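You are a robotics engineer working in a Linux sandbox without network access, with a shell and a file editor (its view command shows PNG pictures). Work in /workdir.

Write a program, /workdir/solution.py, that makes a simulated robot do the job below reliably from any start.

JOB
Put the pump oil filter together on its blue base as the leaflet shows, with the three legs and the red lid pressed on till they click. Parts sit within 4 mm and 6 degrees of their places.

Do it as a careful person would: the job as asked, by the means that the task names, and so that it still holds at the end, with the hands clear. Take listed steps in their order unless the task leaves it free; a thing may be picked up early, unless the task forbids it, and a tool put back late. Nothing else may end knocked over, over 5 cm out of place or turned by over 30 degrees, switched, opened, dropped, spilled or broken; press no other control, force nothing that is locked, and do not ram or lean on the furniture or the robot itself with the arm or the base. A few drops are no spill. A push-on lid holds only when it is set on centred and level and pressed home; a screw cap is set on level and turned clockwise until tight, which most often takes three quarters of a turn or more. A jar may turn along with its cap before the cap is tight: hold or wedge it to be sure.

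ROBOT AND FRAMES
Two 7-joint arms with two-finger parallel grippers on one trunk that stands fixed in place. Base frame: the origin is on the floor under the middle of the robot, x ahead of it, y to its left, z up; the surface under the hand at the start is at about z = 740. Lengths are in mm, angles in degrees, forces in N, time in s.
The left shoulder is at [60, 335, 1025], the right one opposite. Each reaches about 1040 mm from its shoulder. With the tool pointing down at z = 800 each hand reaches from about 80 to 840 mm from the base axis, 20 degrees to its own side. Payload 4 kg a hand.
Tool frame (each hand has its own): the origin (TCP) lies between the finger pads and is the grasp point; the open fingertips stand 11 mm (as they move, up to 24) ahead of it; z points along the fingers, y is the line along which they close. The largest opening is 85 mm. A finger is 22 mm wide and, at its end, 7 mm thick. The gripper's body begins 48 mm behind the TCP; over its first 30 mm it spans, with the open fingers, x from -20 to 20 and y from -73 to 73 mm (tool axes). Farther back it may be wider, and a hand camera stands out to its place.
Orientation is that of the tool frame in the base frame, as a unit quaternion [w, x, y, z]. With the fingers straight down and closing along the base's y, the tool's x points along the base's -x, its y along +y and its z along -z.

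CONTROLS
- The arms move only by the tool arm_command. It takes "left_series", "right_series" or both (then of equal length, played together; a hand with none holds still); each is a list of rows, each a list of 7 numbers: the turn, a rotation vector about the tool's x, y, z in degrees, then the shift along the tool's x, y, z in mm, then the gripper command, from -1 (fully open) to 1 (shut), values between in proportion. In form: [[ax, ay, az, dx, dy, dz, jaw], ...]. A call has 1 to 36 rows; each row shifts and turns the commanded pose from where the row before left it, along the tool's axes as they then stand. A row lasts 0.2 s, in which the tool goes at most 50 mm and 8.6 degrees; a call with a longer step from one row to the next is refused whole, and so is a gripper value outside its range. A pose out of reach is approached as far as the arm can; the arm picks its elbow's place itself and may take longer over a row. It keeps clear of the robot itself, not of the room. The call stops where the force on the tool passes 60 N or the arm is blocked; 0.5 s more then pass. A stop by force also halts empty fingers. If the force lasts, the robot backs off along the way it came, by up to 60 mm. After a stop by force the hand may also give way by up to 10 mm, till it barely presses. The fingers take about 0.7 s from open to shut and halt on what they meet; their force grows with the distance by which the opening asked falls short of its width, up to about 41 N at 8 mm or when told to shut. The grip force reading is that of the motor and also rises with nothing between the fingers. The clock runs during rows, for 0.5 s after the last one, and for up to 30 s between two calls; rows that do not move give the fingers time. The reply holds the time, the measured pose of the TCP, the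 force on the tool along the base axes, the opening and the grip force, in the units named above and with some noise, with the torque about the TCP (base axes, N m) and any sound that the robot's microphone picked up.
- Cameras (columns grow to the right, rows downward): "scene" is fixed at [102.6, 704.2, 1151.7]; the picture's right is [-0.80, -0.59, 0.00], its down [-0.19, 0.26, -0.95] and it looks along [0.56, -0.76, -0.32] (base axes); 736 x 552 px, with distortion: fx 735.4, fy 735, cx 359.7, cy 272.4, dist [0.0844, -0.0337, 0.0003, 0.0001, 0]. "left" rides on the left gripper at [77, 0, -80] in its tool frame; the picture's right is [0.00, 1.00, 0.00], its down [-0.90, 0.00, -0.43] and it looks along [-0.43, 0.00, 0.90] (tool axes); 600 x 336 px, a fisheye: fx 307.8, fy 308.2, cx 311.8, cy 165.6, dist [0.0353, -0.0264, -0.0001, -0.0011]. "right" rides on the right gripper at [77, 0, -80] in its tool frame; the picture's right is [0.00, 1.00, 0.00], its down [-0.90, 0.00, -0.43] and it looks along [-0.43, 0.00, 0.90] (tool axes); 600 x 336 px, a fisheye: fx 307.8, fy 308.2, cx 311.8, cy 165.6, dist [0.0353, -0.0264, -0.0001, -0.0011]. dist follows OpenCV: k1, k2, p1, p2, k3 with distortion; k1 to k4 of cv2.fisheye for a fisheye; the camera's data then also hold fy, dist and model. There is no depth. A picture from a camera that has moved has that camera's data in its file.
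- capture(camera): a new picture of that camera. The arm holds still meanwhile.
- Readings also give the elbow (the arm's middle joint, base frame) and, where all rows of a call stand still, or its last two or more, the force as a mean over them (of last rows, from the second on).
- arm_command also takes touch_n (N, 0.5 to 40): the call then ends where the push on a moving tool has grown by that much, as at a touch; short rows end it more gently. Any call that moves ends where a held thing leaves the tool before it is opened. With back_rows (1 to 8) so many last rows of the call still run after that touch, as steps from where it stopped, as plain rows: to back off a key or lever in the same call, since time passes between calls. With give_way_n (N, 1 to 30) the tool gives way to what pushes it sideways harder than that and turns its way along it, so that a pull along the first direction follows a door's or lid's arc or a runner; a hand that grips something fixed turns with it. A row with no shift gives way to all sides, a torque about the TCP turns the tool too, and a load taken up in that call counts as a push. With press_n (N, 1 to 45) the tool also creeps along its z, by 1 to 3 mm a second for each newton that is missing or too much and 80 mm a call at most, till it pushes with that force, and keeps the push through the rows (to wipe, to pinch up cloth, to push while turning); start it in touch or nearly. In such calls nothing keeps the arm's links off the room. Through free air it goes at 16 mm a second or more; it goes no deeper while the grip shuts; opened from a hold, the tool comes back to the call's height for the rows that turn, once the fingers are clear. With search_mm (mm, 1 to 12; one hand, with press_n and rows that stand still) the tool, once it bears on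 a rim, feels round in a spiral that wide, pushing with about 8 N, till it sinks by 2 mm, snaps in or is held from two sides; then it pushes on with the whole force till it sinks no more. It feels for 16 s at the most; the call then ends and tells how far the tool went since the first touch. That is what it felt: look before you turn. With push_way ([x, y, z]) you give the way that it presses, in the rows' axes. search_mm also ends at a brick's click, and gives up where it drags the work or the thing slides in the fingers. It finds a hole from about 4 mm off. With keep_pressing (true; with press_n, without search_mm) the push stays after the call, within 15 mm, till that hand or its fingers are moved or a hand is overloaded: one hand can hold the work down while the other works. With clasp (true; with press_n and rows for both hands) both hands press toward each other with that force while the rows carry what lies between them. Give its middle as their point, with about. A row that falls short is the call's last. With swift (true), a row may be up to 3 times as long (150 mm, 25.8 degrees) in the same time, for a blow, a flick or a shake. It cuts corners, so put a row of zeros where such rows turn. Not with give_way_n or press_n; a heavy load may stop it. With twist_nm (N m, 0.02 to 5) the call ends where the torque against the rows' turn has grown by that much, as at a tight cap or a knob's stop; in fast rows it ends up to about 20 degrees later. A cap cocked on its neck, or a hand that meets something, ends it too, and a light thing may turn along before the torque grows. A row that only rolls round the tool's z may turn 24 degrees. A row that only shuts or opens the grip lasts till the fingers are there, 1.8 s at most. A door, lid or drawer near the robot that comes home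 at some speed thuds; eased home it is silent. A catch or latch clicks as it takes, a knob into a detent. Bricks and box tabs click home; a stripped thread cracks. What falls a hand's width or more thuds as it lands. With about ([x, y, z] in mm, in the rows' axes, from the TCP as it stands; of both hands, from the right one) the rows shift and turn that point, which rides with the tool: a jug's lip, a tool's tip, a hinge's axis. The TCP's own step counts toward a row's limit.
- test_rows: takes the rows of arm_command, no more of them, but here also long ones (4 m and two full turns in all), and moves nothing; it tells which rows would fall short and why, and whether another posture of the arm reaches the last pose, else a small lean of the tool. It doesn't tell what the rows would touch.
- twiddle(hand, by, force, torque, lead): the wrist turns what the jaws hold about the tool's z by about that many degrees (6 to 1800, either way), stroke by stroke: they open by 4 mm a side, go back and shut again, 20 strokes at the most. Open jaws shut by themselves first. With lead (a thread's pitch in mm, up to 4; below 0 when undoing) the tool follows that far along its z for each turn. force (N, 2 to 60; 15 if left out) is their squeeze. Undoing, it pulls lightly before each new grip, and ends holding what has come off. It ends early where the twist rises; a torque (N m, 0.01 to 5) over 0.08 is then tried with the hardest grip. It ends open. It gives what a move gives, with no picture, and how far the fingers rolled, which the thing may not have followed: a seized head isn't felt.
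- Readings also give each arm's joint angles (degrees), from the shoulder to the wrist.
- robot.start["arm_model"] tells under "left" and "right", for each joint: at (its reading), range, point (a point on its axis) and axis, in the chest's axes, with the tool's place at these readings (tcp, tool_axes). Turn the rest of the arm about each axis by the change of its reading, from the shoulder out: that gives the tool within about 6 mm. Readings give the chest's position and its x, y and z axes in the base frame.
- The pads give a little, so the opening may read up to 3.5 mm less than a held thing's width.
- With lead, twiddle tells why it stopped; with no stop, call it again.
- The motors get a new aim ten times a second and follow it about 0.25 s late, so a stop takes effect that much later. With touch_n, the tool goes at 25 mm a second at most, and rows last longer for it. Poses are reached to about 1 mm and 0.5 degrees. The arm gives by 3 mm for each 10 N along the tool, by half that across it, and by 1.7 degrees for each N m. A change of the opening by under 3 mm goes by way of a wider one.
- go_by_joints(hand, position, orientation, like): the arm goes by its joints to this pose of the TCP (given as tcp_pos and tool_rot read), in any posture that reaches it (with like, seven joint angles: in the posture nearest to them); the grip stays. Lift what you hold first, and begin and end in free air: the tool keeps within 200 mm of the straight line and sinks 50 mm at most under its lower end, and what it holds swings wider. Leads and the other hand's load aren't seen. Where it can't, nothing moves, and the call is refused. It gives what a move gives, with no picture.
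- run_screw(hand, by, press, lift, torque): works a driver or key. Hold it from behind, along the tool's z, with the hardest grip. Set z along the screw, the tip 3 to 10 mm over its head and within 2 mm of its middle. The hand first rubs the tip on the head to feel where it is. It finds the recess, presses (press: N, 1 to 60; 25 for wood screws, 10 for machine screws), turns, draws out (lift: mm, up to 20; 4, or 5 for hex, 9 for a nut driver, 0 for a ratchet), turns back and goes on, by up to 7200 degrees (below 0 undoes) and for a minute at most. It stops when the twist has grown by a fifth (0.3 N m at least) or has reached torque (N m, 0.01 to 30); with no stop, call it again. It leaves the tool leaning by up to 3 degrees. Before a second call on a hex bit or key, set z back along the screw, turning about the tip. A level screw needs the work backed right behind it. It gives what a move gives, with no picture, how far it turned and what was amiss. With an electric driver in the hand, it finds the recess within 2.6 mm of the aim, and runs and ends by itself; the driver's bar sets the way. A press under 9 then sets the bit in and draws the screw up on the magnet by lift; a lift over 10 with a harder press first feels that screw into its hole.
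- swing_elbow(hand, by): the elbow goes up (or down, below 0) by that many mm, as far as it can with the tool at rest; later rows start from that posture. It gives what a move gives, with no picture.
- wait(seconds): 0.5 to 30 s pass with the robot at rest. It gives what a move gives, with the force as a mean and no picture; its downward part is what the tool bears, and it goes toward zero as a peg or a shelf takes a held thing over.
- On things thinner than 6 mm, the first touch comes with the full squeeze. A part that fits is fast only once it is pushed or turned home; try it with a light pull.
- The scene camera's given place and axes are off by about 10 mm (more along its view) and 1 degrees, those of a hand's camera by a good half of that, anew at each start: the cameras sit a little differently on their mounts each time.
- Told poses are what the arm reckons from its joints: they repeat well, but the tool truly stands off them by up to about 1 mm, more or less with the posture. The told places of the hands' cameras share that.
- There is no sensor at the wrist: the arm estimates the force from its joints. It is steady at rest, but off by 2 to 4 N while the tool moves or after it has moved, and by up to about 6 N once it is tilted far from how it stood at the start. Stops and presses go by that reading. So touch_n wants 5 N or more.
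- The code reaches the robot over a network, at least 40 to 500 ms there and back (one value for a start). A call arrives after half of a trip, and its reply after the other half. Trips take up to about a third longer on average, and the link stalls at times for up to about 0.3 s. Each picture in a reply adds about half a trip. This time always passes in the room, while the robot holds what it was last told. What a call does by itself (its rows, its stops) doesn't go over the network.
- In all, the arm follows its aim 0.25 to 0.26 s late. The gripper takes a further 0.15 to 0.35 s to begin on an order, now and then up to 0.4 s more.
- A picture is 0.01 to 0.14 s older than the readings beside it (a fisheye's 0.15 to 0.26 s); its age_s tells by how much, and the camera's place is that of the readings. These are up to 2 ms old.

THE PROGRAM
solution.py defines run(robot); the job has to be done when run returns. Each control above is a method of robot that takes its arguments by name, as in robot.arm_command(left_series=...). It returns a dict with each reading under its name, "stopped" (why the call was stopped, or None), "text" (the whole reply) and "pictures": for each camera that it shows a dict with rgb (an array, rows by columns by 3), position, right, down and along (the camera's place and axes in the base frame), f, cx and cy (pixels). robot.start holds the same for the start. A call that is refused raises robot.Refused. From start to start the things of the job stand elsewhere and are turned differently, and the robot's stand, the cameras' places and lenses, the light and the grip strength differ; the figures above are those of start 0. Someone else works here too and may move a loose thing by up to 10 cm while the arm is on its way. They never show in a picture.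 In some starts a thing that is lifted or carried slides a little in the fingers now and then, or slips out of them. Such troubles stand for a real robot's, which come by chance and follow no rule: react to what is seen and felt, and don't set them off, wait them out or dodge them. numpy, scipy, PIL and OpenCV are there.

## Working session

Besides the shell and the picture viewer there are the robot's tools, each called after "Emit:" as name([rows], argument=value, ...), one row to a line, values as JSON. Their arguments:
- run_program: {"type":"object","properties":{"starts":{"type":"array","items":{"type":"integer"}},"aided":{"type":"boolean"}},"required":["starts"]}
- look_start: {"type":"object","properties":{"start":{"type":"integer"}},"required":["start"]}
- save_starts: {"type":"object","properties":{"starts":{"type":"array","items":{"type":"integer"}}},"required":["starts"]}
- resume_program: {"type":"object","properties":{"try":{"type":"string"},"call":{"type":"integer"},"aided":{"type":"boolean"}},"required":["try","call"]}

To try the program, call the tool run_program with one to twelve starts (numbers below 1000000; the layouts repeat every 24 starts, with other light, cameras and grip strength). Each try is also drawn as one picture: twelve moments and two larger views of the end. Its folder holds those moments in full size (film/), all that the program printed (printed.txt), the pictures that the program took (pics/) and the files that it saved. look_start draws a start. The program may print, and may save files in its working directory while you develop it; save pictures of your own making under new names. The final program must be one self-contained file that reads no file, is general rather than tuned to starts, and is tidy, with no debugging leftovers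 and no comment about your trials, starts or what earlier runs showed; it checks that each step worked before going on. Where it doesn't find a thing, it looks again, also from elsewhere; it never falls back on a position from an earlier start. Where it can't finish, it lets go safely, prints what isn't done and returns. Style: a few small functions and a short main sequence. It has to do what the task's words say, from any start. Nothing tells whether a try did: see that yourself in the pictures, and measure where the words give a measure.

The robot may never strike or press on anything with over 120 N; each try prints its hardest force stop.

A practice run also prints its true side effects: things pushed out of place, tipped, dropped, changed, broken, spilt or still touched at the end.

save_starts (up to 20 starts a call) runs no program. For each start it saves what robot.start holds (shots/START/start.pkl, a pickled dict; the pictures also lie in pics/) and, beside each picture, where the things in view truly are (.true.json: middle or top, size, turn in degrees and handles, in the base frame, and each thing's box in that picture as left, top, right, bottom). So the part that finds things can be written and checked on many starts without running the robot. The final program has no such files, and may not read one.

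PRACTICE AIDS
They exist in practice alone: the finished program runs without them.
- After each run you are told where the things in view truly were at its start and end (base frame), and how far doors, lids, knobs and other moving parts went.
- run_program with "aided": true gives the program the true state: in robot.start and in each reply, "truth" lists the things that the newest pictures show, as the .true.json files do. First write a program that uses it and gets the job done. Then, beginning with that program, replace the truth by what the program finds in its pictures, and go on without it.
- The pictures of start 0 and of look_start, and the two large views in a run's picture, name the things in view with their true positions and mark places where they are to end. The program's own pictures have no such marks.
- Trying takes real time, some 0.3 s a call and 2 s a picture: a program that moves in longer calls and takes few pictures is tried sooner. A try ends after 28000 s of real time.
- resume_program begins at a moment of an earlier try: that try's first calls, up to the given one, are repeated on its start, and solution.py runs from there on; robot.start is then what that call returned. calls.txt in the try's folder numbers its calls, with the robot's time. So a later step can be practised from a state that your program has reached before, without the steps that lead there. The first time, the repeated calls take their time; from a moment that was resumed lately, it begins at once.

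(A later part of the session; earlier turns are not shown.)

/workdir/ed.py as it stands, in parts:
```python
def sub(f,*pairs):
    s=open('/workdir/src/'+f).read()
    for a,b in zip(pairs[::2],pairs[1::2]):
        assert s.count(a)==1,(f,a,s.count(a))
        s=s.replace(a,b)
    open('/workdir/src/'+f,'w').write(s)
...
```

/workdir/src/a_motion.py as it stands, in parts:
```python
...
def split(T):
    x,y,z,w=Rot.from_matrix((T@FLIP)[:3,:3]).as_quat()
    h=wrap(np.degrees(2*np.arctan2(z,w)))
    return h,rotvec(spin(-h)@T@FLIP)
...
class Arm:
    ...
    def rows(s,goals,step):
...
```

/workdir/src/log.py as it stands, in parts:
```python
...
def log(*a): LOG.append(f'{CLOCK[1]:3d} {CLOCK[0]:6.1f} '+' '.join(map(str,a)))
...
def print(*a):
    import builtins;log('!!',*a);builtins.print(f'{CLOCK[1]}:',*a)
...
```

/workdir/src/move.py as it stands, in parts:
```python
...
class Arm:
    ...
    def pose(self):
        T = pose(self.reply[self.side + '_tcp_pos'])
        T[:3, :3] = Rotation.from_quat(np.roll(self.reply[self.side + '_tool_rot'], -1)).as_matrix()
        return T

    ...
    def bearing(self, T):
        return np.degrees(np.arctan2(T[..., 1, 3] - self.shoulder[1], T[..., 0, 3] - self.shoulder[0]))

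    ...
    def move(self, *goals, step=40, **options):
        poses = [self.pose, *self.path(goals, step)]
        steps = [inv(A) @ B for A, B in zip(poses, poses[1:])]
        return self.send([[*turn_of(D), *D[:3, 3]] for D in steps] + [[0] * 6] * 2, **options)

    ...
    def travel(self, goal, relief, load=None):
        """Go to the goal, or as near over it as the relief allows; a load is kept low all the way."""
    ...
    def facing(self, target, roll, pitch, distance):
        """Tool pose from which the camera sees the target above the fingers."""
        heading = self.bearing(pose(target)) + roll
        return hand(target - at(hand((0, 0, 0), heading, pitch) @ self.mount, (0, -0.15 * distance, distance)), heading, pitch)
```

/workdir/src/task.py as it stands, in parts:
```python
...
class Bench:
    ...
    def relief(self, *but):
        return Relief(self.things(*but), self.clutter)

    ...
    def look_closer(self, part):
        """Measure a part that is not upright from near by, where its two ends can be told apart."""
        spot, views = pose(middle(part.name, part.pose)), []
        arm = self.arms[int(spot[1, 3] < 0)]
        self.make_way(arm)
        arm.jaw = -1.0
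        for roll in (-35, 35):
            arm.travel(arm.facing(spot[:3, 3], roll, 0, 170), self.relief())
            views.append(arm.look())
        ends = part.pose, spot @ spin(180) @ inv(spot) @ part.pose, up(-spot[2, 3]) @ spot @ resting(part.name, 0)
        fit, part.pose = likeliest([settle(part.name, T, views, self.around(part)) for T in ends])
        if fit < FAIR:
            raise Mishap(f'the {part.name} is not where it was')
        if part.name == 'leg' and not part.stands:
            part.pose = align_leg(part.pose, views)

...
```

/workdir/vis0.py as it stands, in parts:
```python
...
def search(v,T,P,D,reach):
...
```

View /workdir/tmp/a.png

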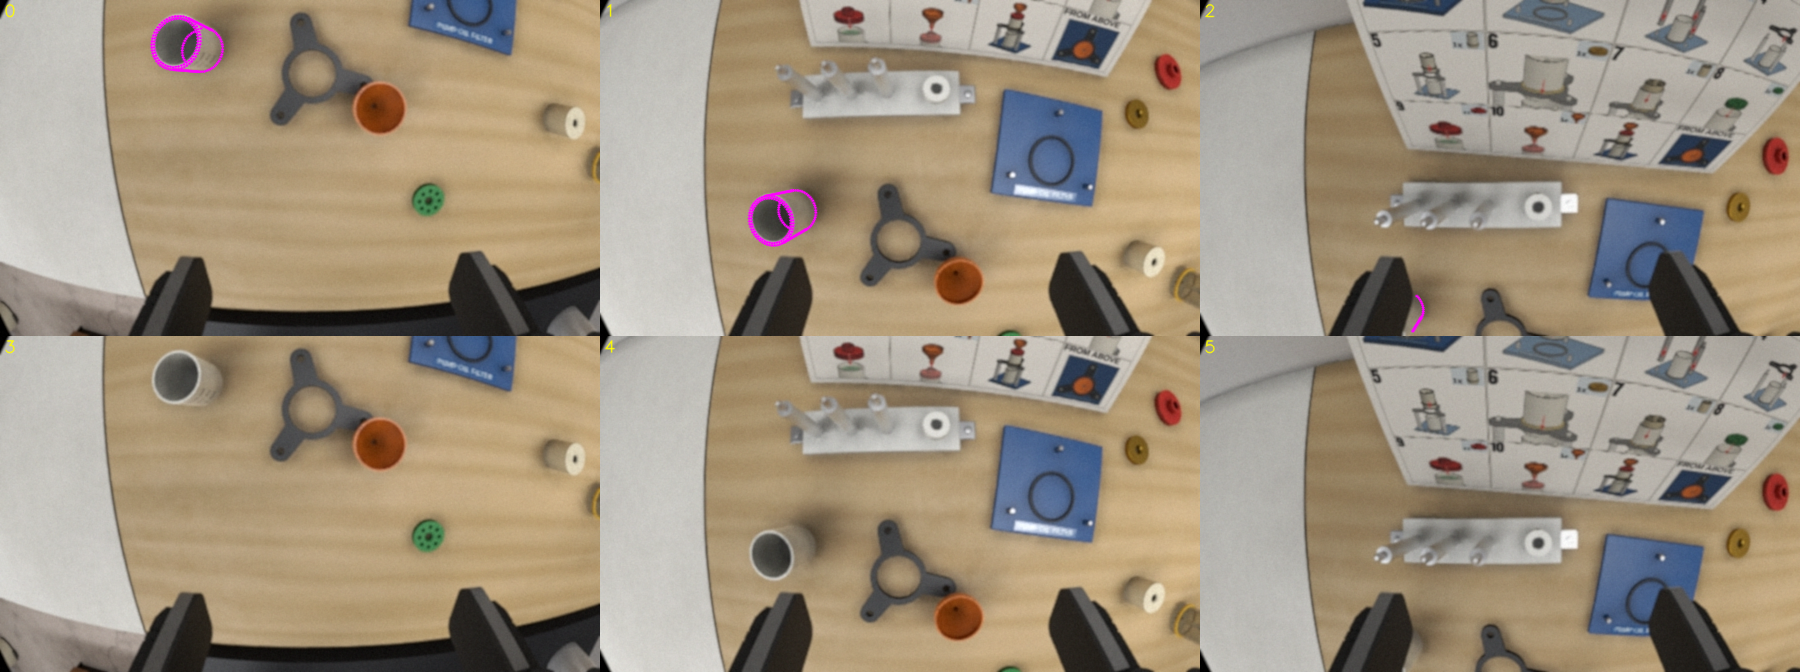

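Emit:
run_program(starts=[2,12,17,19,20,21,22,23,0,1,3,10], aided=true)

```text
start 2: the program ran to its end; ended at 556 s after 254 calls; force stops 0; side effects: none; picture: runs/015_start2/film.png
truly, at the start (base frame, mm): filter base middle [660.0, 28.0, 753.0], turned -99.0 degrees; catch beaker middle [583.0, 364.0, 779.0], turned -68.0 degrees; cup bracket middle [541.0, 211.0, 744.0], turned 167.0 degrees; filter cup middle [432.0, -257.0, 783.0], turned -41.0 degrees; brass strainer middle [714.0, -127.0, 745.0], turned -167.0 degrees; paper cartridge middle [501.0, -131.0, 766.0], turned 143.0 degrees; spreader disc middle [384.0, 75.0, 745.0], turned 1.0 degrees; oil funnel middle [507.0, 157.0, 768.0], turned 153.0 degrees; stand leg middle [731.0, 330.0, 813.0], turned 90.0 degrees; stand leg middle [731.0, 285.0, 813.0], turned 90.0 degrees; stand leg middle [731.0, 240.0, 813.0], turned 90.0 degrees; filter lid middle [791.0, -213.0, 754.0], turned 35.0 degrees; tall rotor middle [576.0, -400.0, 752.0], turned -90.0 degrees; short rotor middle [676.0, -400.0, 748.0], turned -90.0 degrees; filter leaflet middle [880.0, 128.0, 873.0], turned -95.0 degrees; tall stator middle [526.0, -500.0, 752.0], turned -90.0 degrees
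truly, at the end (base frame, mm): filter base middle [660.0, 28.0, 753.0], turned -99.0 degrees; catch beaker middle [645.0, 29.0, 790.0], turned -73.0 degrees; cup bracket middle [663.0, 27.0, 861.0], turned -99.0 degrees; filter cup middle [647.0, 30.0, 886.0], turned -43.0 degrees; paper cartridge middle [647.0, 31.0, 883.0], turned 139.0 degrees; spreader disc middle [647.0, 30.0, 914.0], turned -10.0 degrees; oil funnel middle [647.0, 30.0, 957.0], turned 154.0 degrees; stand leg middle [628.0, 89.0, 812.0], turned 106.0 degrees; stand leg middle [706.0, 20.0, 812.0], turned 44.0 degrees; stand leg middle [610.0, -21.0, 812.0], turned 91.0 degrees; filter lid middle [647.0, 30.0, 934.0], turned 29.0 degrees; tall stator middle [526.0, -500.0, 752.0], turned -90.0 degrees; tall rotor middle [576.0, -400.0, 752.0], turned -90.0 degrees; short stator middle [626.0, -500.0, 748.0], turned -90.0 degrees; end cover middle [521.0, -660.0, 749.0], turned -90.0 degrees; short rotor middle [676.0, -400.0, 748.0], turned -90.0 degrees
132: the cup is not where it was
254: The filter is put together.

start 12: the program ran to its end; ended at 662 s after 302 calls; force stops 0; side effects: none; picture: runs/015_start12/film.png
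truly, at the start (base frame, mm): filter base middle [654.0, 66.0, 753.0], turned -15.0 degrees; catch beaker middle [803.0, 385.0, 779.0], turned 21.0 degrees; cup bracket middle [417.0, 38.0, 744.0], turned -173.0 degrees; filter cup middle [675.0, -160.0, 783.0], turned 8.0 degrees; brass strainer middle [491.0, -75.0, 745.0], turned -59.0 degrees; paper cartridge middle [585.0, -90.0, 766.0], turned -18.0 degrees; spreader disc middle [392.0, -200.0, 745.0], turned 62.0 degrees; oil funnel middle [477.0, 177.0, 768.0], turned 173.0 degrees; stand leg middle [731.0, 330.0, 813.0], turned 90.0 degrees; stand leg middle [731.0, 285.0, 813.0], turned 90.0 degrees; stand leg middle [731.0, 240.0, 813.0], turned 90.0 degrees; filter lid middle [661.0, -267.0, 754.0], turned 5.0 degrees; tall rotor middle [576.0, -400.0, 752.0], turned -90.0 degrees; short rotor middle [676.0, -400.0, 748.0], turned -90.0 degrees; tall stator middle [526.0, -500.0, 752.0], turned -90.0 degrees; short stator middle [626.0, -500.0, 748.0], turned -90.0 degrees
truly, at the end (base frame, mm): filter base middle [654.0, 66.0, 753.0], turned -15.0 degrees; catch beaker middle [651.0, 51.0, 790.0], turned 21.0 degrees; cup bracket middle [655.0, 69.0, 861.0], turned -15.0 degrees; filter cup middle [651.0, 52.0, 886.0], turned 33.0 degrees; brass strainer middle [652.0, 53.0, 852.0], turned -57.0 degrees; paper cartridge middle [652.0, 52.0, 883.0], turned -22.0 degrees; spreader disc middle [652.0, 52.0, 914.0], turned 68.0 degrees; oil funnel middle [652.0, 52.0, 957.0], turned 179.0 degrees; stand leg middle [589.0, 40.0, 812.0], turned 92.0 degrees; stand leg middle [666.0, 111.0, 812.0], turned 98.0 degrees; stand leg middle [698.0, 12.0, 812.0], turned 40.0 degrees; filter lid middle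 [651.0, 52.0, 934.0], turned 17.0 degrees; tall stator middle [526.0, -500.0, 752.0], turned -90.0 degrees; tall rotor middle [576.0, -400.0, 752.0], turned -90.0 degrees; short stator middle [626.0, -500.0, 748.0], turned -90.0 degrees; end cover middle [521.0, -660.0, 749.0], turned -90.0 degrees
143: the strainer slipped out
181: the cartridge is not where it was
250: the lid slipped out
302: The filter is put together.

start 17: the program ran to its end; ended at 677 s after 326 calls; force stops 0; side effects: none; picture: runs/015_start17/film.png
truly, at the start (base frame, mm): filter base middle [601.0, 27.0, 753.0], turned 180.0 degrees; catch beaker middle [724.0, 390.0, 779.0], turned -128.0 degrees; cup bracket middle [577.0, 191.0, 744.0], turned 167.0 degrees; filter cup middle [664.0, -118.0, 783.0], turned -84.0 degrees; brass strainer middle [616.0, -268.0, 745.0], turned 133.0 degrees; paper cartridge middle [433.0, -272.0, 766.0], turned 19.0 degrees; spreader disc middle [699.0, -247.0, 745.0], turned 56.0 degrees; oil funnel middle [440.0, 143.0, 768.0], turned -122.0 degrees; stand leg middle [731.0, 280.0, 813.0], turned 90.0 degrees; stand leg middle [731.0, 235.0, 813.0], turned 90.0 degrees; stand leg middle [731.0, 190.0, 813.0], turned 90.0 degrees; filter lid middle [433.0, -77.0, 754.0], turned -151.0 degrees; tall rotor middle [576.0, -450.0, 752.0], turned -90.0 degrees; short rotor middle [676.0, -450.0, 748.0], turned -90.0 degrees; tall stator middle [526.0, -550.0, 752.0], turned -90.0 degrees
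truly, at the end (base frame, mm): filter base middle [601.0, 27.0, 753.0], turned 180.0 degrees; catch beaker middle [601.0, 41.0, 790.0], turned -4.0 degrees; cup bracket middle [602.0, 24.0, 861.0], turned 180.0 degrees; filter cup middle [602.0, 42.0, 886.0], turned -79.0 degrees; brass strainer middle [601.0, 43.0, 852.0], turned 126.0 degrees; paper cartridge middle [603.0, 42.0, 883.0], turned 29.0 degrees; spreader disc middle [603.0, 41.0, 914.0], turned 69.0 degrees; oil funnel middle [603.0, 43.0, 957.0], turned -118.0 degrees; stand leg middle [657.0, 67.0, 812.0], turned 87.0 degrees; stand leg middle [601.0, -20.0, 812.0], turned 76.0 degrees; stand leg middle [545.0, 68.0, 812.0], turned 76.0 degrees; filter lid middle [602.0, 42.0, 934.0], turned -148.0 degrees; tall stator middle [526.0, -550.0, 752.0], turned -90.0 degrees; tall rotor middle [576.0, -450.0, 752.0], turned -90.0 degrees; short stator middle [626.0, -550.0, 748.0], turned -90.0 degrees; short rotor middle [676.0, -450.0, 748.0], turned -90.0 degrees
45: the beaker slipped out
88: the beaker is not where it was
239: the cartridge slipped out
326: The filter is put together.

start 19: the program ran to its end; ended at 440 s after 215 calls; force stops 0; side effects: none; picture: runs/015_start19/film.png
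truly, at the start (base frame, mm): filter base middle [679.0, -111.0, 753.0], turned -4.0 degrees; catch beaker middle [708.0, 263.0, 779.0], turned 7.0 degrees; cup bracket middle [483.0, 65.0, 744.0], turned 129.0 degrees; filter cup middle [503.0, -407.0, 783.0], turned 12.0 degrees; brass strainer middle [798.0, -408.0, 745.0], turned -26.0 degrees; paper cartridge middle [611.0, -249.0, 766.0], turned -100.0 degrees; spreader disc middle [450.0, -300.0, 745.0], turned 33.0 degrees; oil funnel middle [671.0, 170.0, 768.0], turned -115.0 degrees; stand leg middle [731.0, 180.0, 813.0], turned 90.0 degrees; stand leg middle [731.0, 135.0, 813.0], turned 90.0 degrees; stand leg middle [731.0, 90.0, 813.0], turned 90.0 degrees; filter lid middle [517.0, -150.0, 754.0], turned 50.0 degrees; tall rotor middle [576.0, -550.0, 752.0], turned -90.0 degrees; filter leaflet middle [892.0, -113.0, 873.0], turned -88.0 degrees
truly, at the end (base frame, mm): filter base middle [679.0, -111.0, 753.0], turned -4.0 degrees; catch beaker middle [679.0, -126.0, 790.0], turned -41.0 degrees; cup bracket middle [681.0, -108.0, 861.0], turned -4.0 degrees; filter cup middle [680.0, -125.0, 886.0], turned 9.0 degrees; brass strainer middle [679.0, -126.0, 852.0], turned -17.0 degrees; paper cartridge middle [679.0, -124.0, 883.0], turned -106.0 degrees; spreader disc middle [680.0, -125.0, 914.0], turned 31.0 degrees; oil funnel middle [679.0, -124.0, 957.0], turned -121.0 degrees; stand leg middle [621.0, -148.0, 812.0], turned 92.0 degrees; stand leg middle [683.0, -64.0, 812.0], turned 71.0 degrees; stand leg middle [732.0, -156.0, 812.0], turned 61.0 degrees; filter lid middle [680.0, -125.0, 934.0], turned 68.0 degrees; tall rotor middle [576.0, -550.0, 752.0], turned -90.0 degrees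; tall stator middle [526.0, -650.0, 752.0], turned -90.0 degrees; short rotor middle [676.0, -550.0, 748.0], turned -90.0 degrees; short stator middle [626.0, -650.0, 748.0], turned -90.0 degrees
215: The filter is put together.

start 20: the program ran to its end; ended at 503 s after 245 calls; force stops 0; side effects: none; picture: runs/015_start20/film.png
truly, at the start (base frame, mm): filter base middle [626.0, 9.0, 753.0], turned -93.0 degrees; catch beaker middle [866.0, 184.0, 779.0], turned -101.0 degrees; cup bracket middle [446.0, 1.0, 744.0], turned -171.0 degrees; filter cup middle [459.0, -154.0, 783.0], turned -155.0 degrees; brass strainer middle [512.0, -368.0, 745.0], turned 72.0 degrees; paper cartridge middle [724.0, -211.0, 766.0], turned -98.0 degrees; spreader disc middle [615.0, -345.0, 745.0], turned -18.0 degrees; oil funnel middle [502.0, 135.0, 768.0], turned -11.0 degrees; stand leg middle [731.0, 180.0, 813.0], turned 90.0 degrees; stand leg middle [731.0, 135.0, 813.0], turned 90.0 degrees; stand leg middle [731.0, 90.0, 813.0], turned 90.0 degrees; filter lid middle [646.0, -227.0, 754.0], turned -84.0 degrees; tall rotor middle [576.0, -550.0, 752.0], turned -90.0 degrees; short rotor middle [676.0, -550.0, 748.0], turned -90.0 degrees; tall stator middle [526.0, -650.0, 752.0], turned -90.0 degrees; short stator middle [626.0, -650.0, 748.0], turned -90.0 degrees
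truly, at the end (base frame, mm): filter base middle [626.0, 9.0, 753.0], turned -93.0 degrees; catch beaker middle [611.0, 9.0, 790.0], turned -106.0 degrees; cup bracket middle [630.0, 9.0, 861.0], turned -93.0 degrees; filter cup middle [612.0, 10.0, 886.0], turned -151.0 degrees; paper cartridge middle [614.0, 10.0, 883.0], turned -81.0 degrees; spreader disc middle [613.0, 11.0, 914.0], turned -15.0 degrees; oil funnel middle [613.0, 11.0, 957.0], turned -29.0 degrees; stand leg middle [587.0, 67.0, 812.0], turned 76.0 degrees; stand leg middle [673.0, 7.0, 812.0], turned 75.0 degrees; stand leg middle [582.0, -45.0, 812.0], turned 105.0 degrees; filter lid middle [612.0, 10.0, 934.0], turned -87.0 degrees; tall rotor middle [576.0, -550.0, 752.0], turned -90.0 degrees; tall stator middle [526.0, -650.0, 752.0], turned -90.0 degrees; short rotor middle [676.0, -550.0, 748.0], turned -90.0 degrees; short stator middle [626.0, -650.0, 748.0], turned -90.0 degrees
104: the bracket is not where it was
245: The filter is put together.

start 21: the program ran to its end; ended at 530 s after 233 calls; force stops 0; side effects: none; picture: runs/015_start21/film.png
truly, at the start (base frame, mm): filter base middle [691.0, 40.0, 753.0], turned -90.0 degrees; catch beaker middle [735.0, 393.0, 779.0], turned 65.0 degrees; cup bracket middle [536.0, 244.0, 744.0], turned -11.0 degrees; filter cup middle [675.0, -260.0, 783.0], turned 102.0 degrees; brass strainer middle [445.0, 37.0, 745.0], turned 165.0 degrees; paper cartridge middle [502.0, -95.0, 766.0], turned -142.0 degrees; spreader disc middle [530.0, -270.0, 745.0], turned 8.0 degrees; oil funnel middle [574.0, -7.0, 768.0], turned 20.0 degrees; stand leg middle [781.0, 330.0, 813.0], turned 90.0 degrees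; stand leg middle [781.0, 285.0, 813.0], turned 90.0 degrees; stand leg middle [781.0, 240.0, 813.0], turned 90.0 degrees; filter lid middle [683.0, -121.0, 754.0], turned 82.0 degrees; tall rotor middle [626.0, -400.0, 752.0], turned -90.0 degrees; tall stator middle [576.0, -500.0, 752.0], turned -90.0 degrees; short rotor middle [726.0, -400.0, 748.0], turned -90.0 degrees
truly, at the end (base frame, mm): filter base middle [691.0, 40.0, 753.0], turned -90.0 degrees; catch beaker middle [677.0, 40.0, 790.0], turned 56.0 degrees; cup bracket middle [695.0, 40.0, 861.0], turned -90.0 degrees; filter cup middle [678.0, 39.0, 886.0], turned 116.0 degrees; paper cartridge middle [678.0, 40.0, 883.0], turned -141.0 degrees; spreader disc middle [678.0, 38.0, 914.0], turned 65.0 degrees; oil funnel middle [678.0, 39.0, 957.0], turned 16.0 degrees; stand leg middle [650.0, 96.0, 812.0], turned 91.0 degrees; stand leg middle [738.0, 40.0, 812.0], turned 80.0 degrees; stand leg middle [650.0, -16.0, 812.0], turned 90.0 degrees; filter lid middle [678.0, 39.0, 934.0], turned 122.0 degrees; tall stator middle [576.0, -500.0, 752.0], turned -90.0 degrees; tall rotor middle [626.0, -400.0, 752.0], turned -90.0 degrees; end cover middle [571.0, -660.0, 749.0], turned -90.0 degrees; short stator middle [676.0, -500.0, 748.0], turned -90.0 degrees; short rotor middle [726.0, -400.0, 748.0], turned -90.0 degrees
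182: the lid is not where it was
233: The filter is put together.

start 22: the program ran to its end; ended at 471 s after 212 calls; force stops 0; side effects: none; picture: runs/015_start22/film.png
truly, at the start (base frame, mm): filter base middle [487.0, -174.0, 753.0], turned -159.0 degrees; catch beaker middle [618.0, 346.0, 779.0], turned 147.0 degrees; cup bracket middle [638.0, 163.0, 744.0], turned 94.0 degrees; filter cup middle [705.0, -203.0, 783.0], turned -114.0 degrees; brass strainer middle [762.0, -348.0, 745.0], turned 152.0 degrees; paper cartridge middle [697.0, 11.0, 766.0], turned -74.0 degrees; spreader disc middle [604.0, 12.0, 745.0], turned -104.0 degrees; oil funnel middle [447.0, 21.0, 768.0], turned -47.0 degrees; stand leg middle [731.0, 280.0, 813.0], turned 90.0 degrees; stand leg middle [731.0, 235.0, 813.0], turned 90.0 degrees; stand leg middle [731.0, 190.0, 813.0], turned 90.0 degrees; filter lid middle [725.0, -99.0, 754.0], turned 27.0 degrees; tall rotor middle [576.0, -450.0, 752.0], turned -90.0 degrees; short rotor middle [676.0, -450.0, 748.0], turned -90.0 degrees; tall stator middle [526.0, -550.0, 752.0], turned -90.0 degrees; filter leaflet middle [890.0, -10.0, 873.0], turned -90.0 degrees
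truly, at the end (base frame, mm): filter base middle [487.0, -174.0, 753.0], turned -159.0 degrees; catch beaker middle [482.0, -160.0, 790.0], turned 147.0 degrees; cup bracket middle [489.0, -176.0, 861.0], turned -159.0 degrees; filter cup middle [483.0, -159.0, 886.0], turned -109.0 degrees; brass strainer middle [483.0, -160.0, 852.0], turned 160.0 degrees; paper cartridge middle [482.0, -158.0, 883.0], turned -70.0 degrees; spreader disc middle [483.0, -159.0, 914.0], turned -111.0 degrees; oil funnel middle [483.0, -159.0, 957.0], turned -53.0 degrees; stand leg middle [524.0, -116.0, 812.0], turned 80.0 degrees; stand leg middle [504.0, -218.0, 812.0], turned 25.0 degrees; stand leg middle [420.0, -156.0, 812.0], turned 75.0 degrees; filter lid middle [483.0, -159.0, 934.0], turned 30.0 degrees; tall stator middle [526.0, -550.0, 752.0], turned -90.0 degrees; tall rotor middle [576.0, -450.0, 752.0], turned -90.0 degrees; short stator middle [626.0, -550.0, 748.0], turned -90.0 degrees; short rotor middle [676.0, -450.0, 748.0], turned -90.0 degrees
212: The filter is put together.

start 23: the program ran to its end; ended at 448 s after 212 calls; force stops 0; side effects: none; picture: runs/015_start23/film.png
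truly, at the start (base frame, mm): filter base middle [673.0, -80.0, 753.0], turned -79.0 degrees; catch beaker middle [632.0, 137.0, 779.0], turned 93.0 degrees; cup bracket middle [380.0, 34.0, 744.0], turned 14.0 degrees; filter cup middle [518.0, -61.0, 783.0], turned -56.0 degrees; brass strainer middle [503.0, -265.0, 745.0], turned -167.0 degrees; paper cartridge middle [699.0, -317.0, 766.0], turned -143.0 degrees; spreader disc middle [709.0, -228.0, 745.0], turned -6.0 degrees; oil funnel middle [575.0, 286.0, 768.0], turned -60.0 degrees; stand leg middle [731.0, 230.0, 813.0], turned 90.0 degrees; stand leg middle [731.0, 185.0, 813.0], turned 90.0 degrees; stand leg middle [731.0, 140.0, 813.0], turned 90.0 degrees; filter lid middle [486.0, -388.0, 754.0], turned -73.0 degrees; tall rotor middle [576.0, -500.0, 752.0], turned -90.0 degrees; short rotor middle [676.0, -500.0, 748.0], turned -90.0 degrees; tall stator middle [526.0, -600.0, 752.0], turned -90.0 degrees
truly, at the end (base frame, mm): filter base middle [673.0, -80.0, 753.0], turned -79.0 degrees; catch beaker middle [659.0, -83.0, 790.0], turned 63.0 degrees; cup bracket middle [677.0, -79.0, 861.0], turned -79.0 degrees; filter cup middle [660.0, -83.0, 886.0], turned -53.0 degrees; paper cartridge middle [660.0, -83.0, 883.0], turned -138.0 degrees; spreader disc middle [661.0, -83.0, 914.0], turned -4.0 degrees; oil funnel middle [661.0, -83.0, 957.0], turned -111.0 degrees; stand leg middle [623.0, -32.0, 812.0], turned 92.0 degrees; stand leg middle [719.0, -71.0, 812.0], turned 44.0 degrees; stand leg middle [643.0, -142.0, 812.0], turned 54.0 degrees; filter lid middle [660.0, -83.0, 934.0], turned -67.0 degrees; tall rotor middle [576.0, -500.0, 752.0], turned -90.0 degrees; tall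 stator middle [526.0, -600.0, 752.0], turned -90.0 degrees; short stator middle [626.0, -600.0, 748.0], turned -90.0 degrees; short rotor middle [676.0, -500.0, 748.0], turned -90.0 degrees
212: The filter is put together.

start 0: the program ran to its end; ended at 538 s after 271 calls; force stops 0; side effects: none; picture: runs/015_start0/film.png
truly, at the start (base frame, mm): filter base middle [632.0, -47.0, 753.0], turned -158.0 degrees; catch beaker middle [589.0, 201.0, 779.0], turned -76.0 degrees; cup bracket middle [427.0, -50.0, 744.0], turned 146.0 degrees; filter cup middle [736.0, -202.0, 783.0], turned 88.0 degrees; brass strainer middle [458.0, 179.0, 745.0], turned -114.0 degrees; paper cartridge middle [654.0, -189.0, 766.0], turned 92.0 degrees; spreader disc middle [411.0, -192.0, 745.0], turned -12.0 degrees; oil funnel middle [489.0, -70.0, 768.0], turned -11.0 degrees; stand leg middle [731.0, 280.0, 813.0], turned 90.0 degrees; stand leg middle [731.0, 235.0, 813.0], turned 90.0 degrees; stand leg middle [731.0, 190.0, 813.0], turned 90.0 degrees; filter lid middle [534.0, -244.0, 754.0], turned -176.0 degrees; tall rotor middle [576.0, -450.0, 752.0], turned -90.0 degrees
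truly, at the end (base frame, mm): filter base middle [632.0, -47.0, 753.0], turned -159.0 degrees; catch beaker middle [627.0, -33.0, 790.0], turned -75.0 degrees; cup bracket middle [634.0, -50.0, 861.0], turned -158.0 degrees; filter cup middle [628.0, -33.0, 886.0], turned 89.0 degrees; brass strainer middle [628.0, -33.0, 852.0], turned -103.0 degrees; paper cartridge middle [628.0, -34.0, 883.0], turned 86.0 degrees; spreader disc middle [628.0, -33.0, 914.0], turned -12.0 degrees; oil funnel middle [627.0, -33.0, 957.0], turned -53.0 degrees; stand leg middle [669.0, 12.0, 812.0], turned 89.0 degrees; stand leg middle [649.0, -91.0, 812.0], turned 36.0 degrees; stand leg middle [565.0, -29.0, 812.0], turned 93.0 degrees; filter lid middle [628.0, -33.0, 934.0], turned -175.0 degrees; tall stator middle [526.0, -550.0, 752.0], turned -90.0 degrees; tall rotor middle [576.0, -450.0, 752.0], turned -90.0 degrees; short stator middle [626.0, -550.0, 748.0], turned -90.0 degrees; short rotor middle [676.0, -450.0, 748.0], turned -90.0 degrees
232: the funnel slipped out
271: The filter is put together.

start 1: the program ran to its end; ended at 478 s after 209 calls; force stops 0; side effects: none; picture: runs/015_start1/film.png
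truly, at the start (base frame, mm): filter base middle [629.0, -27.0, 753.0], turned -68.0 degrees; catch beaker middle [415.0, 213.0, 779.0], turned 2.0 degrees; cup bracket middle [559.0, 163.0, 744.0], turned 8.0 degrees; filter cup middle [661.0, -250.0, 783.0], turned 178.0 degrees; brass strainer middle [733.0, -348.0, 745.0], turned -47.0 degrees; paper cartridge middle [587.0, -162.0, 766.0], turned 3.0 degrees; spreader disc middle [487.0, -201.0, 745.0], turned -75.0 degrees; oil funnel middle [625.0, 349.0, 768.0], turned -149.0 degrees; stand leg middle [731.0, 280.0, 813.0], turned 90.0 degrees; stand leg middle [731.0, 235.0, 813.0], turned 90.0 degrees; stand leg middle [731.0, 190.0, 813.0], turned 90.0 degrees; filter lid middle [463.0, -73.0, 754.0], turned 95.0 degrees
truly, at the end (base frame, mm): filter base middle [629.0, -27.0, 753.0], turned -68.0 degrees; catch beaker middle [615.0, -33.0, 790.0], turned -4.0 degrees; cup bracket middle [633.0, -26.0, 861.0], turned -68.0 degrees; filter cup middle [617.0, -32.0, 886.0], turned 178.0 degrees; brass strainer middle [616.0, -32.0, 852.0], turned -30.0 degrees; paper cartridge middle [617.0, -32.0, 883.0], turned 1.0 degrees; spreader disc middle [617.0, -34.0, 914.0], turned -74.0 degrees; oil funnel middle [618.0, -32.0, 957.0], turned -171.0 degrees; stand leg middle [570.0, 9.0, 812.0], turned 85.0 degrees; stand leg middle [672.0, -9.0, 812.0], turned 58.0 degrees; stand leg middle [613.0, -94.0, 812.0], turned 93.0 degrees; filter lid middle [617.0, -32.0, 934.0], turned 87.0 degrees; tall stator middle [526.0, -550.0, 752.0], turned -90.0 degrees; tall rotor middle [576.0, -450.0, 752.0], turned -90.0 degrees; short stator middle [626.0, -550.0, 748.0], turned -90.0 degrees; short rotor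 middle [676.0, -450.0, 748.0], turned -90.0 degrees
209: The filter is put together.

start 3: the program ran to its end; ended at 529 s after 255 calls; force stops 0; side effects: none; picture: runs/015_start3/film.png
truly, at the start (base frame, mm): filter base middle [446.0, -23.0, 753.0], turned -164.0 degrees; catch beaker middle [852.0, 266.0, 779.0], turned -125.0 degrees; cup bracket middle [624.0, -43.0, 744.0], turned 88.0 degrees; filter cup middle [667.0, -260.0, 783.0], turned 61.0 degrees; brass strainer middle [435.0, -334.0, 745.0], turned 59.0 degrees; paper cartridge middle [436.0, -253.0, 766.0], turned 9.0 degrees; spreader disc middle [627.0, -354.0, 745.0], turned 112.0 degrees; oil funnel middle [584.0, -170.0, 768.0], turned -2.0 degrees; stand leg middle [731.0, 230.0, 813.0], turned 90.0 degrees; stand leg middle [731.0, 185.0, 813.0], turned 90.0 degrees; stand leg middle [731.0, 140.0, 813.0], turned 90.0 degrees; filter lid middle [734.0, -71.0, 754.0], turned -79.0 degrees; tall rotor middle [576.0, -500.0, 752.0], turned -90.0 degrees
truly, at the end (base frame, mm): filter base middle [446.0, -23.0, 753.0], turned -164.0 degrees; catch beaker middle [442.0, -8.0, 790.0], turned -117.0 degrees; cup bracket middle [447.0, -25.0, 861.0], turned -164.0 degrees; filter cup middle [443.0, -7.0, 886.0], turned 71.0 degrees; brass strainer middle [443.0, -7.0, 852.0], turned 95.0 degrees; paper cartridge middle [443.0, -8.0, 883.0], turned 15.0 degrees; spreader disc middle [444.0, -7.0, 914.0], turned 125.0 degrees; oil funnel middle [444.0, -7.0, 957.0], turned -5.0 degrees; stand leg middle [488.0, 33.0, 812.0], turned 107.0 degrees; stand leg middle [459.0, -68.0, 812.0], turned 73.0 degrees; stand leg middle [380.0, 1.0, 812.0],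 turned 77.0 degrees; filter lid middle [443.0, -7.0, 934.0], turned -78.0 degrees; tall rotor middle [576.0, -500.0, 752.0], turned -90.0 degrees; tall stator middle [526.0, -600.0, 752.0], turned -90.0 degrees; short stator middle [626.0, -600.0, 748.0], turned -90.0 degrees; short rotor middle [676.0, -500.0, 748.0], turned -90.0 degrees
166: the cartridge slipped out
255: The filter is put together.

start 10: the program ran to its end; ended at 558 s after 227 calls; force stops 0; side effects: none; picture: runs/015_start10/film.png
truly, at the start (base frame, mm): filter base middle [647.0, 21.0, 753.0], turned -91.0 degrees; catch beaker middle [545.0, 427.0, 779.0], turned -180.0 degrees; cup bracket middle [593.0, 217.0, 744.0], turned 151.0 degrees; filter cup middle [714.0, -130.0, 783.0], turned -44.0 degrees; brass strainer middle [531.0, -324.0, 745.0], turned 102.0 degrees; paper cartridge middle [550.0, -103.0, 766.0], turned 169.0 degrees; spreader disc middle [440.0, -8.0, 745.0], turned 28.0 degrees; oil funnel middle [598.0, 233.0, 761.0], turned 139.0 degrees; stand leg middle [731.0, 330.0, 813.0], turned 90.0 degrees; stand leg middle [731.0, 285.0, 813.0], turned 90.0 degrees; stand leg middle [731.0, 240.0, 813.0], turned 90.0 degrees; filter lid middle [524.0, 89.0, 754.0], turned 89.0 degrees; tall rotor middle [576.0, -400.0, 752.0], turned -90.0 degrees; short rotor middle [676.0, -400.0, 748.0], turned -90.0 degrees; tall stator middle [526.0, -500.0, 752.0], turned -90.0 degrees; short stator middle [626.0, -500.0, 748.0], turned -90.0 degrees
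truly, at the end (base frame, mm): filter base middle [648.0, 21.0, 753.0], turned -91.0 degrees; catch beaker middle [633.0, 21.0, 790.0], turned 170.0 degrees; cup bracket middle [651.0, 21.0, 861.0], turned -91.0 degrees; filter cup middle [633.0, 22.0, 886.0], turned -16.0 degrees; brass strainer middle [633.0, 22.0, 852.0], turned 123.0 degrees; paper cartridge middle [634.0, 23.0, 883.0], turned 166.0 degrees; spreader disc middle [633.0, 22.0, 914.0], turned 21.0 degrees; oil funnel middle [634.0, 23.0, 957.0], turned 137.0 degrees; stand leg middle [607.0, 77.0, 812.0], turned 105.0 degrees; stand leg middle [695.0, 20.0, 812.0], turned 57.0 degrees; stand leg middle [606.0, -35.0, 812.0], turned 89.0 degrees; filter lid middle [633.0, 22.0, 934.0], turned 85.0 degrees; tall stator middle [526.0, -500.0, 752.0], turned -90.0 degrees; tall rotor middle [576.0, -400.0, 752.0], turned -90.0 degrees; short stator middle [626.0, -500.0, 748.0], turned -90.0 degrees; end cover middle [521.0, -660.0, 749.0], turned -90.0 degrees
227: The filter is put together.
```

```bash
cd /workdir && grep -H "left the tool" runs/01[345]*/log.txt | sed -E 's/runs.//; s/.log.txt//; s/ +/ /g; s/F \[[^]]*\]//; s/q \[[^]]*\]//; s/STOP stopped in//; s/\(.*hand\): the held thing left the tool; the comm?a?//' | cut -c1-130; echo; grep -H "search_mm" runs/015*/log.txt | sed -E 's/ +/ /g; s/q \[[^]]*\]//; s/.push_way[^}]*//' | cut -c1-200; echo; grep -H "lower False" runs/015*/log.txt | cut -c1-160; grep -H "lower True" runs/015*/log.txt | python3 -c "
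import sys,re
for l in sys.stdin:
    m=re.search(r'off \[(.*?)\].*?(\w+)@.*ERR\[(.*?)\]',l)
    if not m: continue
    o=[float(x) for x in m[1].split()]
    if max(map(abs,o))>2: print(re.sub(' +',' ',l.strip())[5:150])
"; grep -H "STOP" runs/015*/log.txt | grep -v "STOP touch" | grep -v "left the tool" | cut -c1-220; grep -h cpu runs/015*/log.txt | awk '{printf "%d ",$4}'
```

```text
013_start0:203 400.2 r bring.travel 34 [ 560.5 -182.8 851. ]  gap 0.0   row 12  
013_start6: 87 201.5 l bring.travel 36 [620.5 -4. 935. ]  gap 0.0   row 28  
013_start7: 57 143.1 l bring.travel 30 [618.1 150.7 863.3]  gap 0.0   row 17  
013_start7:186 420.7 l bring.travel 36 [511.6 96.5 944.8]  gap 0.0   row 30  
013_start8:154 315.1 r bring.travel 31 [539.8 -61.1 884.5]  gap 0.0   row 12  
014_start13:155 355.4 l bring.travel 29 [499.7 21.4 944.5]  gap 0.0   row 14  thud
014_start18:191 407.1 r bring.travel 34 [ 685.4 -140.4 881.5]  gap 0.0   row 15  
014_start5: 41 129.6 l bring.travel 25 [700.6 18.7 852.3]  gap 5.4   row 25  
014_start7:126 283.9 r bring.travel 35 [ 537.3 -129.2 940. ]  gap 0.0   row 22  
014_start7:235 497.6 l bring.travel 36 [510. 122.4 901.2]  gap 0.0   row 21  
015_start0:229 453.0 l bring.travel 31 [701.4 87.5 918.7]  gap 0.0   row 12  
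015_start12:140 327.9 l bring.travel 32 [513. -52.7 832.4]  gap 0.0   row 7 n 
015_start12:247 547.4 r bring.travel 36 [ 655.1 -214.5 795.8]  gap 0.0   row 8  
015_start17: 42 116.2 l bring.travel 36 [709.8 353.9 950.5]  gap 0.0   row 11  thud
015_start17:236 498.3 r bring.travel 36 [531.7 -80.1 942. ]  gap 0.0   row 24  thud
015_start3:163 349.8 r bring.travel 33 [ 436.1 -211. 836.3]  gap 0.0   row 7  

runs/015_start2/log.txt: 94 225.8 l put.lower 3 {'press_n': 25, 'search_mm': 4, } [625.5 87.1 839. ] F [2.6 0.6 0.5] gap 16.0  STOP stopped in row 3 (left hand): it sank and bears again, or is held fr
runs/015_start3/log.txt:117 265.0 r put.lower 3 {'press_n': 10, 'search_mm': 4, } [479.9 23.9 881.3] F [-0.5 -0.5 0.1] gap 28.0  STOP stopped in row 3 (right hand): it sank and bears again, or is held

runs/015_start3/log.txt:111  253.9 lower False off [-0.1  0.2 15.2] bracket@[442.6  -9.5 857. ] t0.0 ERR[ -0.2  -2.6 -14. ] t1
runs/015_start3/log.txt:194  407.4 lower False off [ 2.6  1.5 35.7] cartridge@[443.9  -7.5 894.8] t0.6 ERR[ -1.3  -2.7 -33.4] t2
015_start17/log.txt:176 384.3 lower True off [-1.7 0.1 10. ] leg@[658. 67.7 751. ] t0.0 ERR[ 0. 0.7 -41. ] t1
015_start2/log.txt: 94 225.8 lower True off [-2.6 -0.2 -0. ] leg@[628.6 87.1 751. ] t0.0 ERR[ -3.4 -2.9 -16. ] t1
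015_start2/log.txt:247 544.5 lower True off [-0.3 -1.5 2.2] funnel@[647.1 29. 929.2] t0.7 ERR[ 0.5 -0.3 -50.8] t2
runs/015_start2/log.txt: 94  225.8   l put.lower 3 {'press_n': 25, 'search_mm': 4, 'push_way': [-0.0011094197734584812, 0.00589491695843074, 0.9999820094090789]} [625.5  87.1 839. ] F [2.6 0.6 0.5] gap 16.0 q [ 20  52  -
runs/015_start3/log.txt:117  265.0   r put.lower 3 {'press_n': 10, 'search_mm': 4, 'push_way': [-0.020657384044731, 0.009232618585445225, 0.9997439828468508]} [479.9  23.9 881.3] F [-0.5 -0.5  0.1] gap 28.0 q [ 23  44 -3
53 40 51 54 69 44 53 52 45 43 42 43 
```

```bash
cd /workdir && ./L 015_start17 32 100 | cut -c1-140; ./L 015_start10 95 125 | cut -c1-140; grep -H "== PLAN" runs/015*/log.txt | grep -v "seat$" | sed -E 's/ +/ /g' | cut -c6-150
```

```text
32 MOUNT True [ 79.3 -3. -81.3] [0.56, 0.18, 0.3]
32 detect 0.89 base@[601. 41.4 740. ] t0.0 ERR[ 0. -0.1 -0. ] t0
32 detect 0.70 rack@[731.2 235.3 740. ] t0.0
32 detect 0.73 beaker@[723.8 391.4 740. ] t0.0 ERR[-0.2 1.4 0. ] t0
32 detect 0.88 bracket@[580.8 209. 740. ] t0.0 ERR[-0.2 0.5 -0. ] t0
32 detect 0.79 cup@[ 664.5 -117.9 740. ] t0.0 ERR[ 0.5 0.1 -0. ] t0
32 detect 0.81 strainer@[ 616.1 -268.6 740. ] t0.0 ERR[ 0.1 -0.6 0. ] t0
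32 detect 0.69 cartridge@[ 433. -272.5 740. ] t0.0 ERR[ 0. -0.5 -0. ] t0
32 detect 0.87 spreader@[ 699.1 -248. 740. ] t0.0 ERR[ 0.1 -1. -0. ] t0
32 detect 0.81 lid@[433.6 -76.7 740. ] t0.0 ERR[ 0.7 0.3 -0. ] t0
32 detect 0.85 funnel@[439.6 143.2 740. ] t0.0 ERR[-0.4 0.2 -0. ] t0
32 == PLAN beaker left grasp [ 0. 0. 71.9] lean 0 head 9 seat
36 recheck 0.88 beaker@[723.5 389.5 740. ] t0.0 ERR[-0.5 -0.5 -0. ] t0 moved [-0.2 -1.9 0. ]
45 !! the beaker slipped out
59 recheck 0.87 rack@[731.1 235.1 740. ] t0.0 moved [-0.2 -0.2 -0. ]
59 recheck 0.11 beaker@[731.5 395.9 740. ] t0.0 ERR[-47.5 18.9 10. ] t90 moved [ 8.4 6.7 -0. ]
59 detect 0.69 beaker@[740.5 382.3 767.7] t90.0 ERR[ 0.5 1.1 10. ] t90
59 detect 0.32 leg@[763.5 238.2 748. ] t90.0 ERR[ 32.3 -12.8 -12. ] t0
65 settle 0.87 beaker@[740.8 381.4 767.7] t90.0 ERR[ 0.7 0.1 10. ] t90
65 settle 0.35 beaker@[802.6 374.6 767.7] t90.0 ERR[-15.3 1.8 10. ] t90
65 settle 0.25 beaker@[775. 377.9 740. ] t0.0 ERR[-4. 0.9 10. ] t90
65 CLOSER beaker@[740.8 381.4 767.7] t90.0 ERR[ 0.7 0.1 10. ] t90
65 == PLAN beaker left grasp [-12.9 0. 57. ] lean 22 head -6 to [413. 272.6 767.7] t90
67 recheck 0.83 beaker@[739.6 381.5 767.7] t90.0 ERR[-0.5 0.2 10. ] t90 moved [-1.2 0.1 -0. ]
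73 in_fingers 0.81 beaker@[412.5 272.6 799.4] t89.9 ERR[-0.8 -0.6 10.7] t90 moved [ 0.1 -0. -0.1]
75 lower True off [ 0.8 -0.1 0.2] beaker@[413. 272.6 767.7] t90.0 ERR[ -0.5 -0.5 -21. ] t90
81 settle 0.80 beaker@[415.4 272.2 767.7] t90.0 ERR[-0.3 0.3 10. ] t90
81 settle 0.80 beaker@[453.9 340.2 767.7] t90.0 ERR[-0.4 0.1 10. ] t90
81 settle 0.16 beaker@[429.3 297.4 740. ] t0.0 ERR[-5.7 -8.6 10. ] t90
81 CLOSER beaker@[453.9 340.2 767.7] t90.0 ERR[-0.4 0.1 10. ] t90
81 == PLAN beaker left grasp [-9. 0. 69.7] lean 50 head -120 to [428.4 298.3 740. ] t0
83 recheck 0.64 beaker@[454.5 341.8 767.7] t90.0 ERR[ 0.2 1.7 10. ] t90 moved [0.7 1.6 0. ]
86 recheck 0.31 beaker@[452.3 337. 767.7] t90.0 ERR[-2.5 -2.8 10. ] t90 moved [-2.2 -4.8 -0. ]
88 !! the beaker is not where it was
97 INSPECT None True True leg@[606.6 76.2 752.2] t0.2 ERR[-0.6 -0.9 1.2] t0 off [ 0.1 -0. 1.2]
101 settle 0.85 funnel@[582.4 215.1 746.6] t52.9 ERR[ 9.6 7.8 22.9] t52
101 settle 0.50 funnel@[614.5 272.8 742.5] t40.0 ERR[11. 12.9 19.5] t52
101 settle 0.69 funnel@[583.8 218.2 740.9] t40.6 ERR[ 9.4 7.7 17.8] t52
101 CLOSER funnel@[582.4 215.1 746.6] t52.9 ERR[ 9.6 7.8 22.9] t52
101 == PLAN funnel left grasp [-5.4 0. 62. ] lean 37 head 47 to [730.6 179.8 752.7] t0
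103 recheck 0.85 funnel@[583.3 216.3 746.6] t52.9 ERR[10.6 9. 22.9] t52 moved [ 0.8 1.3 -0. ]
106 recheck 0.72 funnel@[583.5 216.1 746.6] t52.9 ERR[10.6 8.8 22.9] t52 moved [ 0.2 -0.3 0. ]
109 in_fingers 0.89 funnel@[729.9 179.5 804.7] t0.3 ERR[-2. -2.3 0.7] t1 moved [-0.4 -0.4 -2.5]
111 lower True off [-0.7 -0.9 0.6] funnel@[730.6 179.8 752.7] t0.0 ERR[ -1.4 -2.2 -51.3] t1
113 == PLAN bracket left grasp [ 47.1 -22. 25.3] lean 0 head -54 seat
115 recheck 0.91 bracket@[600.4 231.9 740. ] t0.0 ERR[-1.4 -0.7 -0. ] t0 moved [-1.2 -0.9 0. ]
121 in_fingers 0.84 bracket@[632.7 19.9 909.6] t0.4 ERR[-1.4 -2.3 1.1] t0 moved [0.3 0.3 1. ]
123 lower True off [ 0.5 -0.7 -0.1] bracket@[632. 19.7 857. ] t0.0 ERR[ -2.1 -2.6 -51. ] t0
015_start0/log.txt: 96 201.6 == PLAN funnel left grasp [-2.7 0. 61.1] lean 8 head 45 to [730.9 130.8 752.7] t0
015_start10/log.txt:101 263.1 == PLAN funnel left grasp [-5.4 0. 62. ] lean 37 head 47 to [730.6 179.8 752.7] t0
015_start17/log.txt: 65 162.4 == PLAN beaker left grasp [-12.9 0. 57. ] lean 22 head -6 to [413. 272.6 767.7] t90
015_start17/log.txt: 81 197.4 == PLAN beaker left grasp [-9. 0. 69.7] lean 50 head -120 to [428.4 298.3 740. ] t0
015_start17/log.txt:108 253.9 == PLAN beaker left grasp [10.4 0. 69.5] lean 42 head 60 to [428.4 298.3 740. ] t0
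015_start2/log.txt: 99 231.2 == PLAN funnel left grasp [-2.7 0. 61.1] lean 8 head -25 to [730.9 179. 752.7] t0
015_start20/log.txt:118 247.4 == PLAN funnel right grasp [-5.4 0. 62. ] lean 16 head 49 to [731.2 31. 752.7] t0
```

```bash
cd /workdir && cat > e.py <<'E'
from ed import *
sub('task.py',
'''        for roll in (-35, 35):
            arm.travel(arm.facing(spot[:3, 3], roll, 0, 170), self.relief())
''','''        roll = (np.degrees(np.arctan2(*part.pose[1::-1, 2])) - arm.bearing(spot)) % 180 - 90
        for along in (-90, 0, 90):
            arm.travel(arm.facing(spot[:3, 3], roll, 0, 170) @ pose((0, along, 0)), self.relief())
''')
s=open('/workdir/src/log.py').read()
open('/workdir/src/drop.py','w').write('''
# ---- deliberate drops, to practise the recovery
DROPS=[];NOW=[None];RNG=[]
_bring=bring
def bring(bench,arm,part,where):
    if not RNG:
        RNG.append(np.random.default_rng(int(abs(arm.robot.start['left_tcp_pos'][0]*1000+arm.robot.start['right_tcp_pos'][1]*10))+SEED))
        DROPS.extend([1+RNG[0].integers(3),RNG[0].choice(PICK)])
    k=bench.parts.index(part)
    NOW[0]=k if k in DROPS else None
    if k in DROPS: DROPS.remove(k)
    return _bring(bench,arm,part,where)
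_send=Arm.send
def send(self,rows,**o):
    if NOW[0] is None or len(rows)<10: return _send(self,rows,**o)
    NOW[0]=None;k=min(int(len(rows)*RNG[0].uniform(.2,.85)),len(rows)-5);j=1-2*(self.gap+8)/85
    R=[[*map(float,r),self.jaw if i<k-2 else float(j)] for i,r in enumerate(rows[:k+2])]
    for f in range(0,len(R),36): self.reply=self.robot.arm_command(**{self.side+'_series':R[f:f+36]})
    log('!! DROP row',k,'of',len(rows),self.pose[:3,3])
    _send(self,[[0]*6]*3);return True
Arm.send=send
SEED=0;PICK=[0,4,4,5,5,7,9,10]
''')
E
python e.py; cat > build.sh <<'E'
#!/bin/bash
cd /workdir/src; cat geo.py shapes.py see.py move.py task.py $( [ -n "$1" ] && echo log.py ) $( [ "$1" = drop ] && echo drop.py ) > ../solution.py; cd ..; python -c "import solution" && wc -l solution.py
E
./build.sh drop
```

```text
1184 solution.py
```

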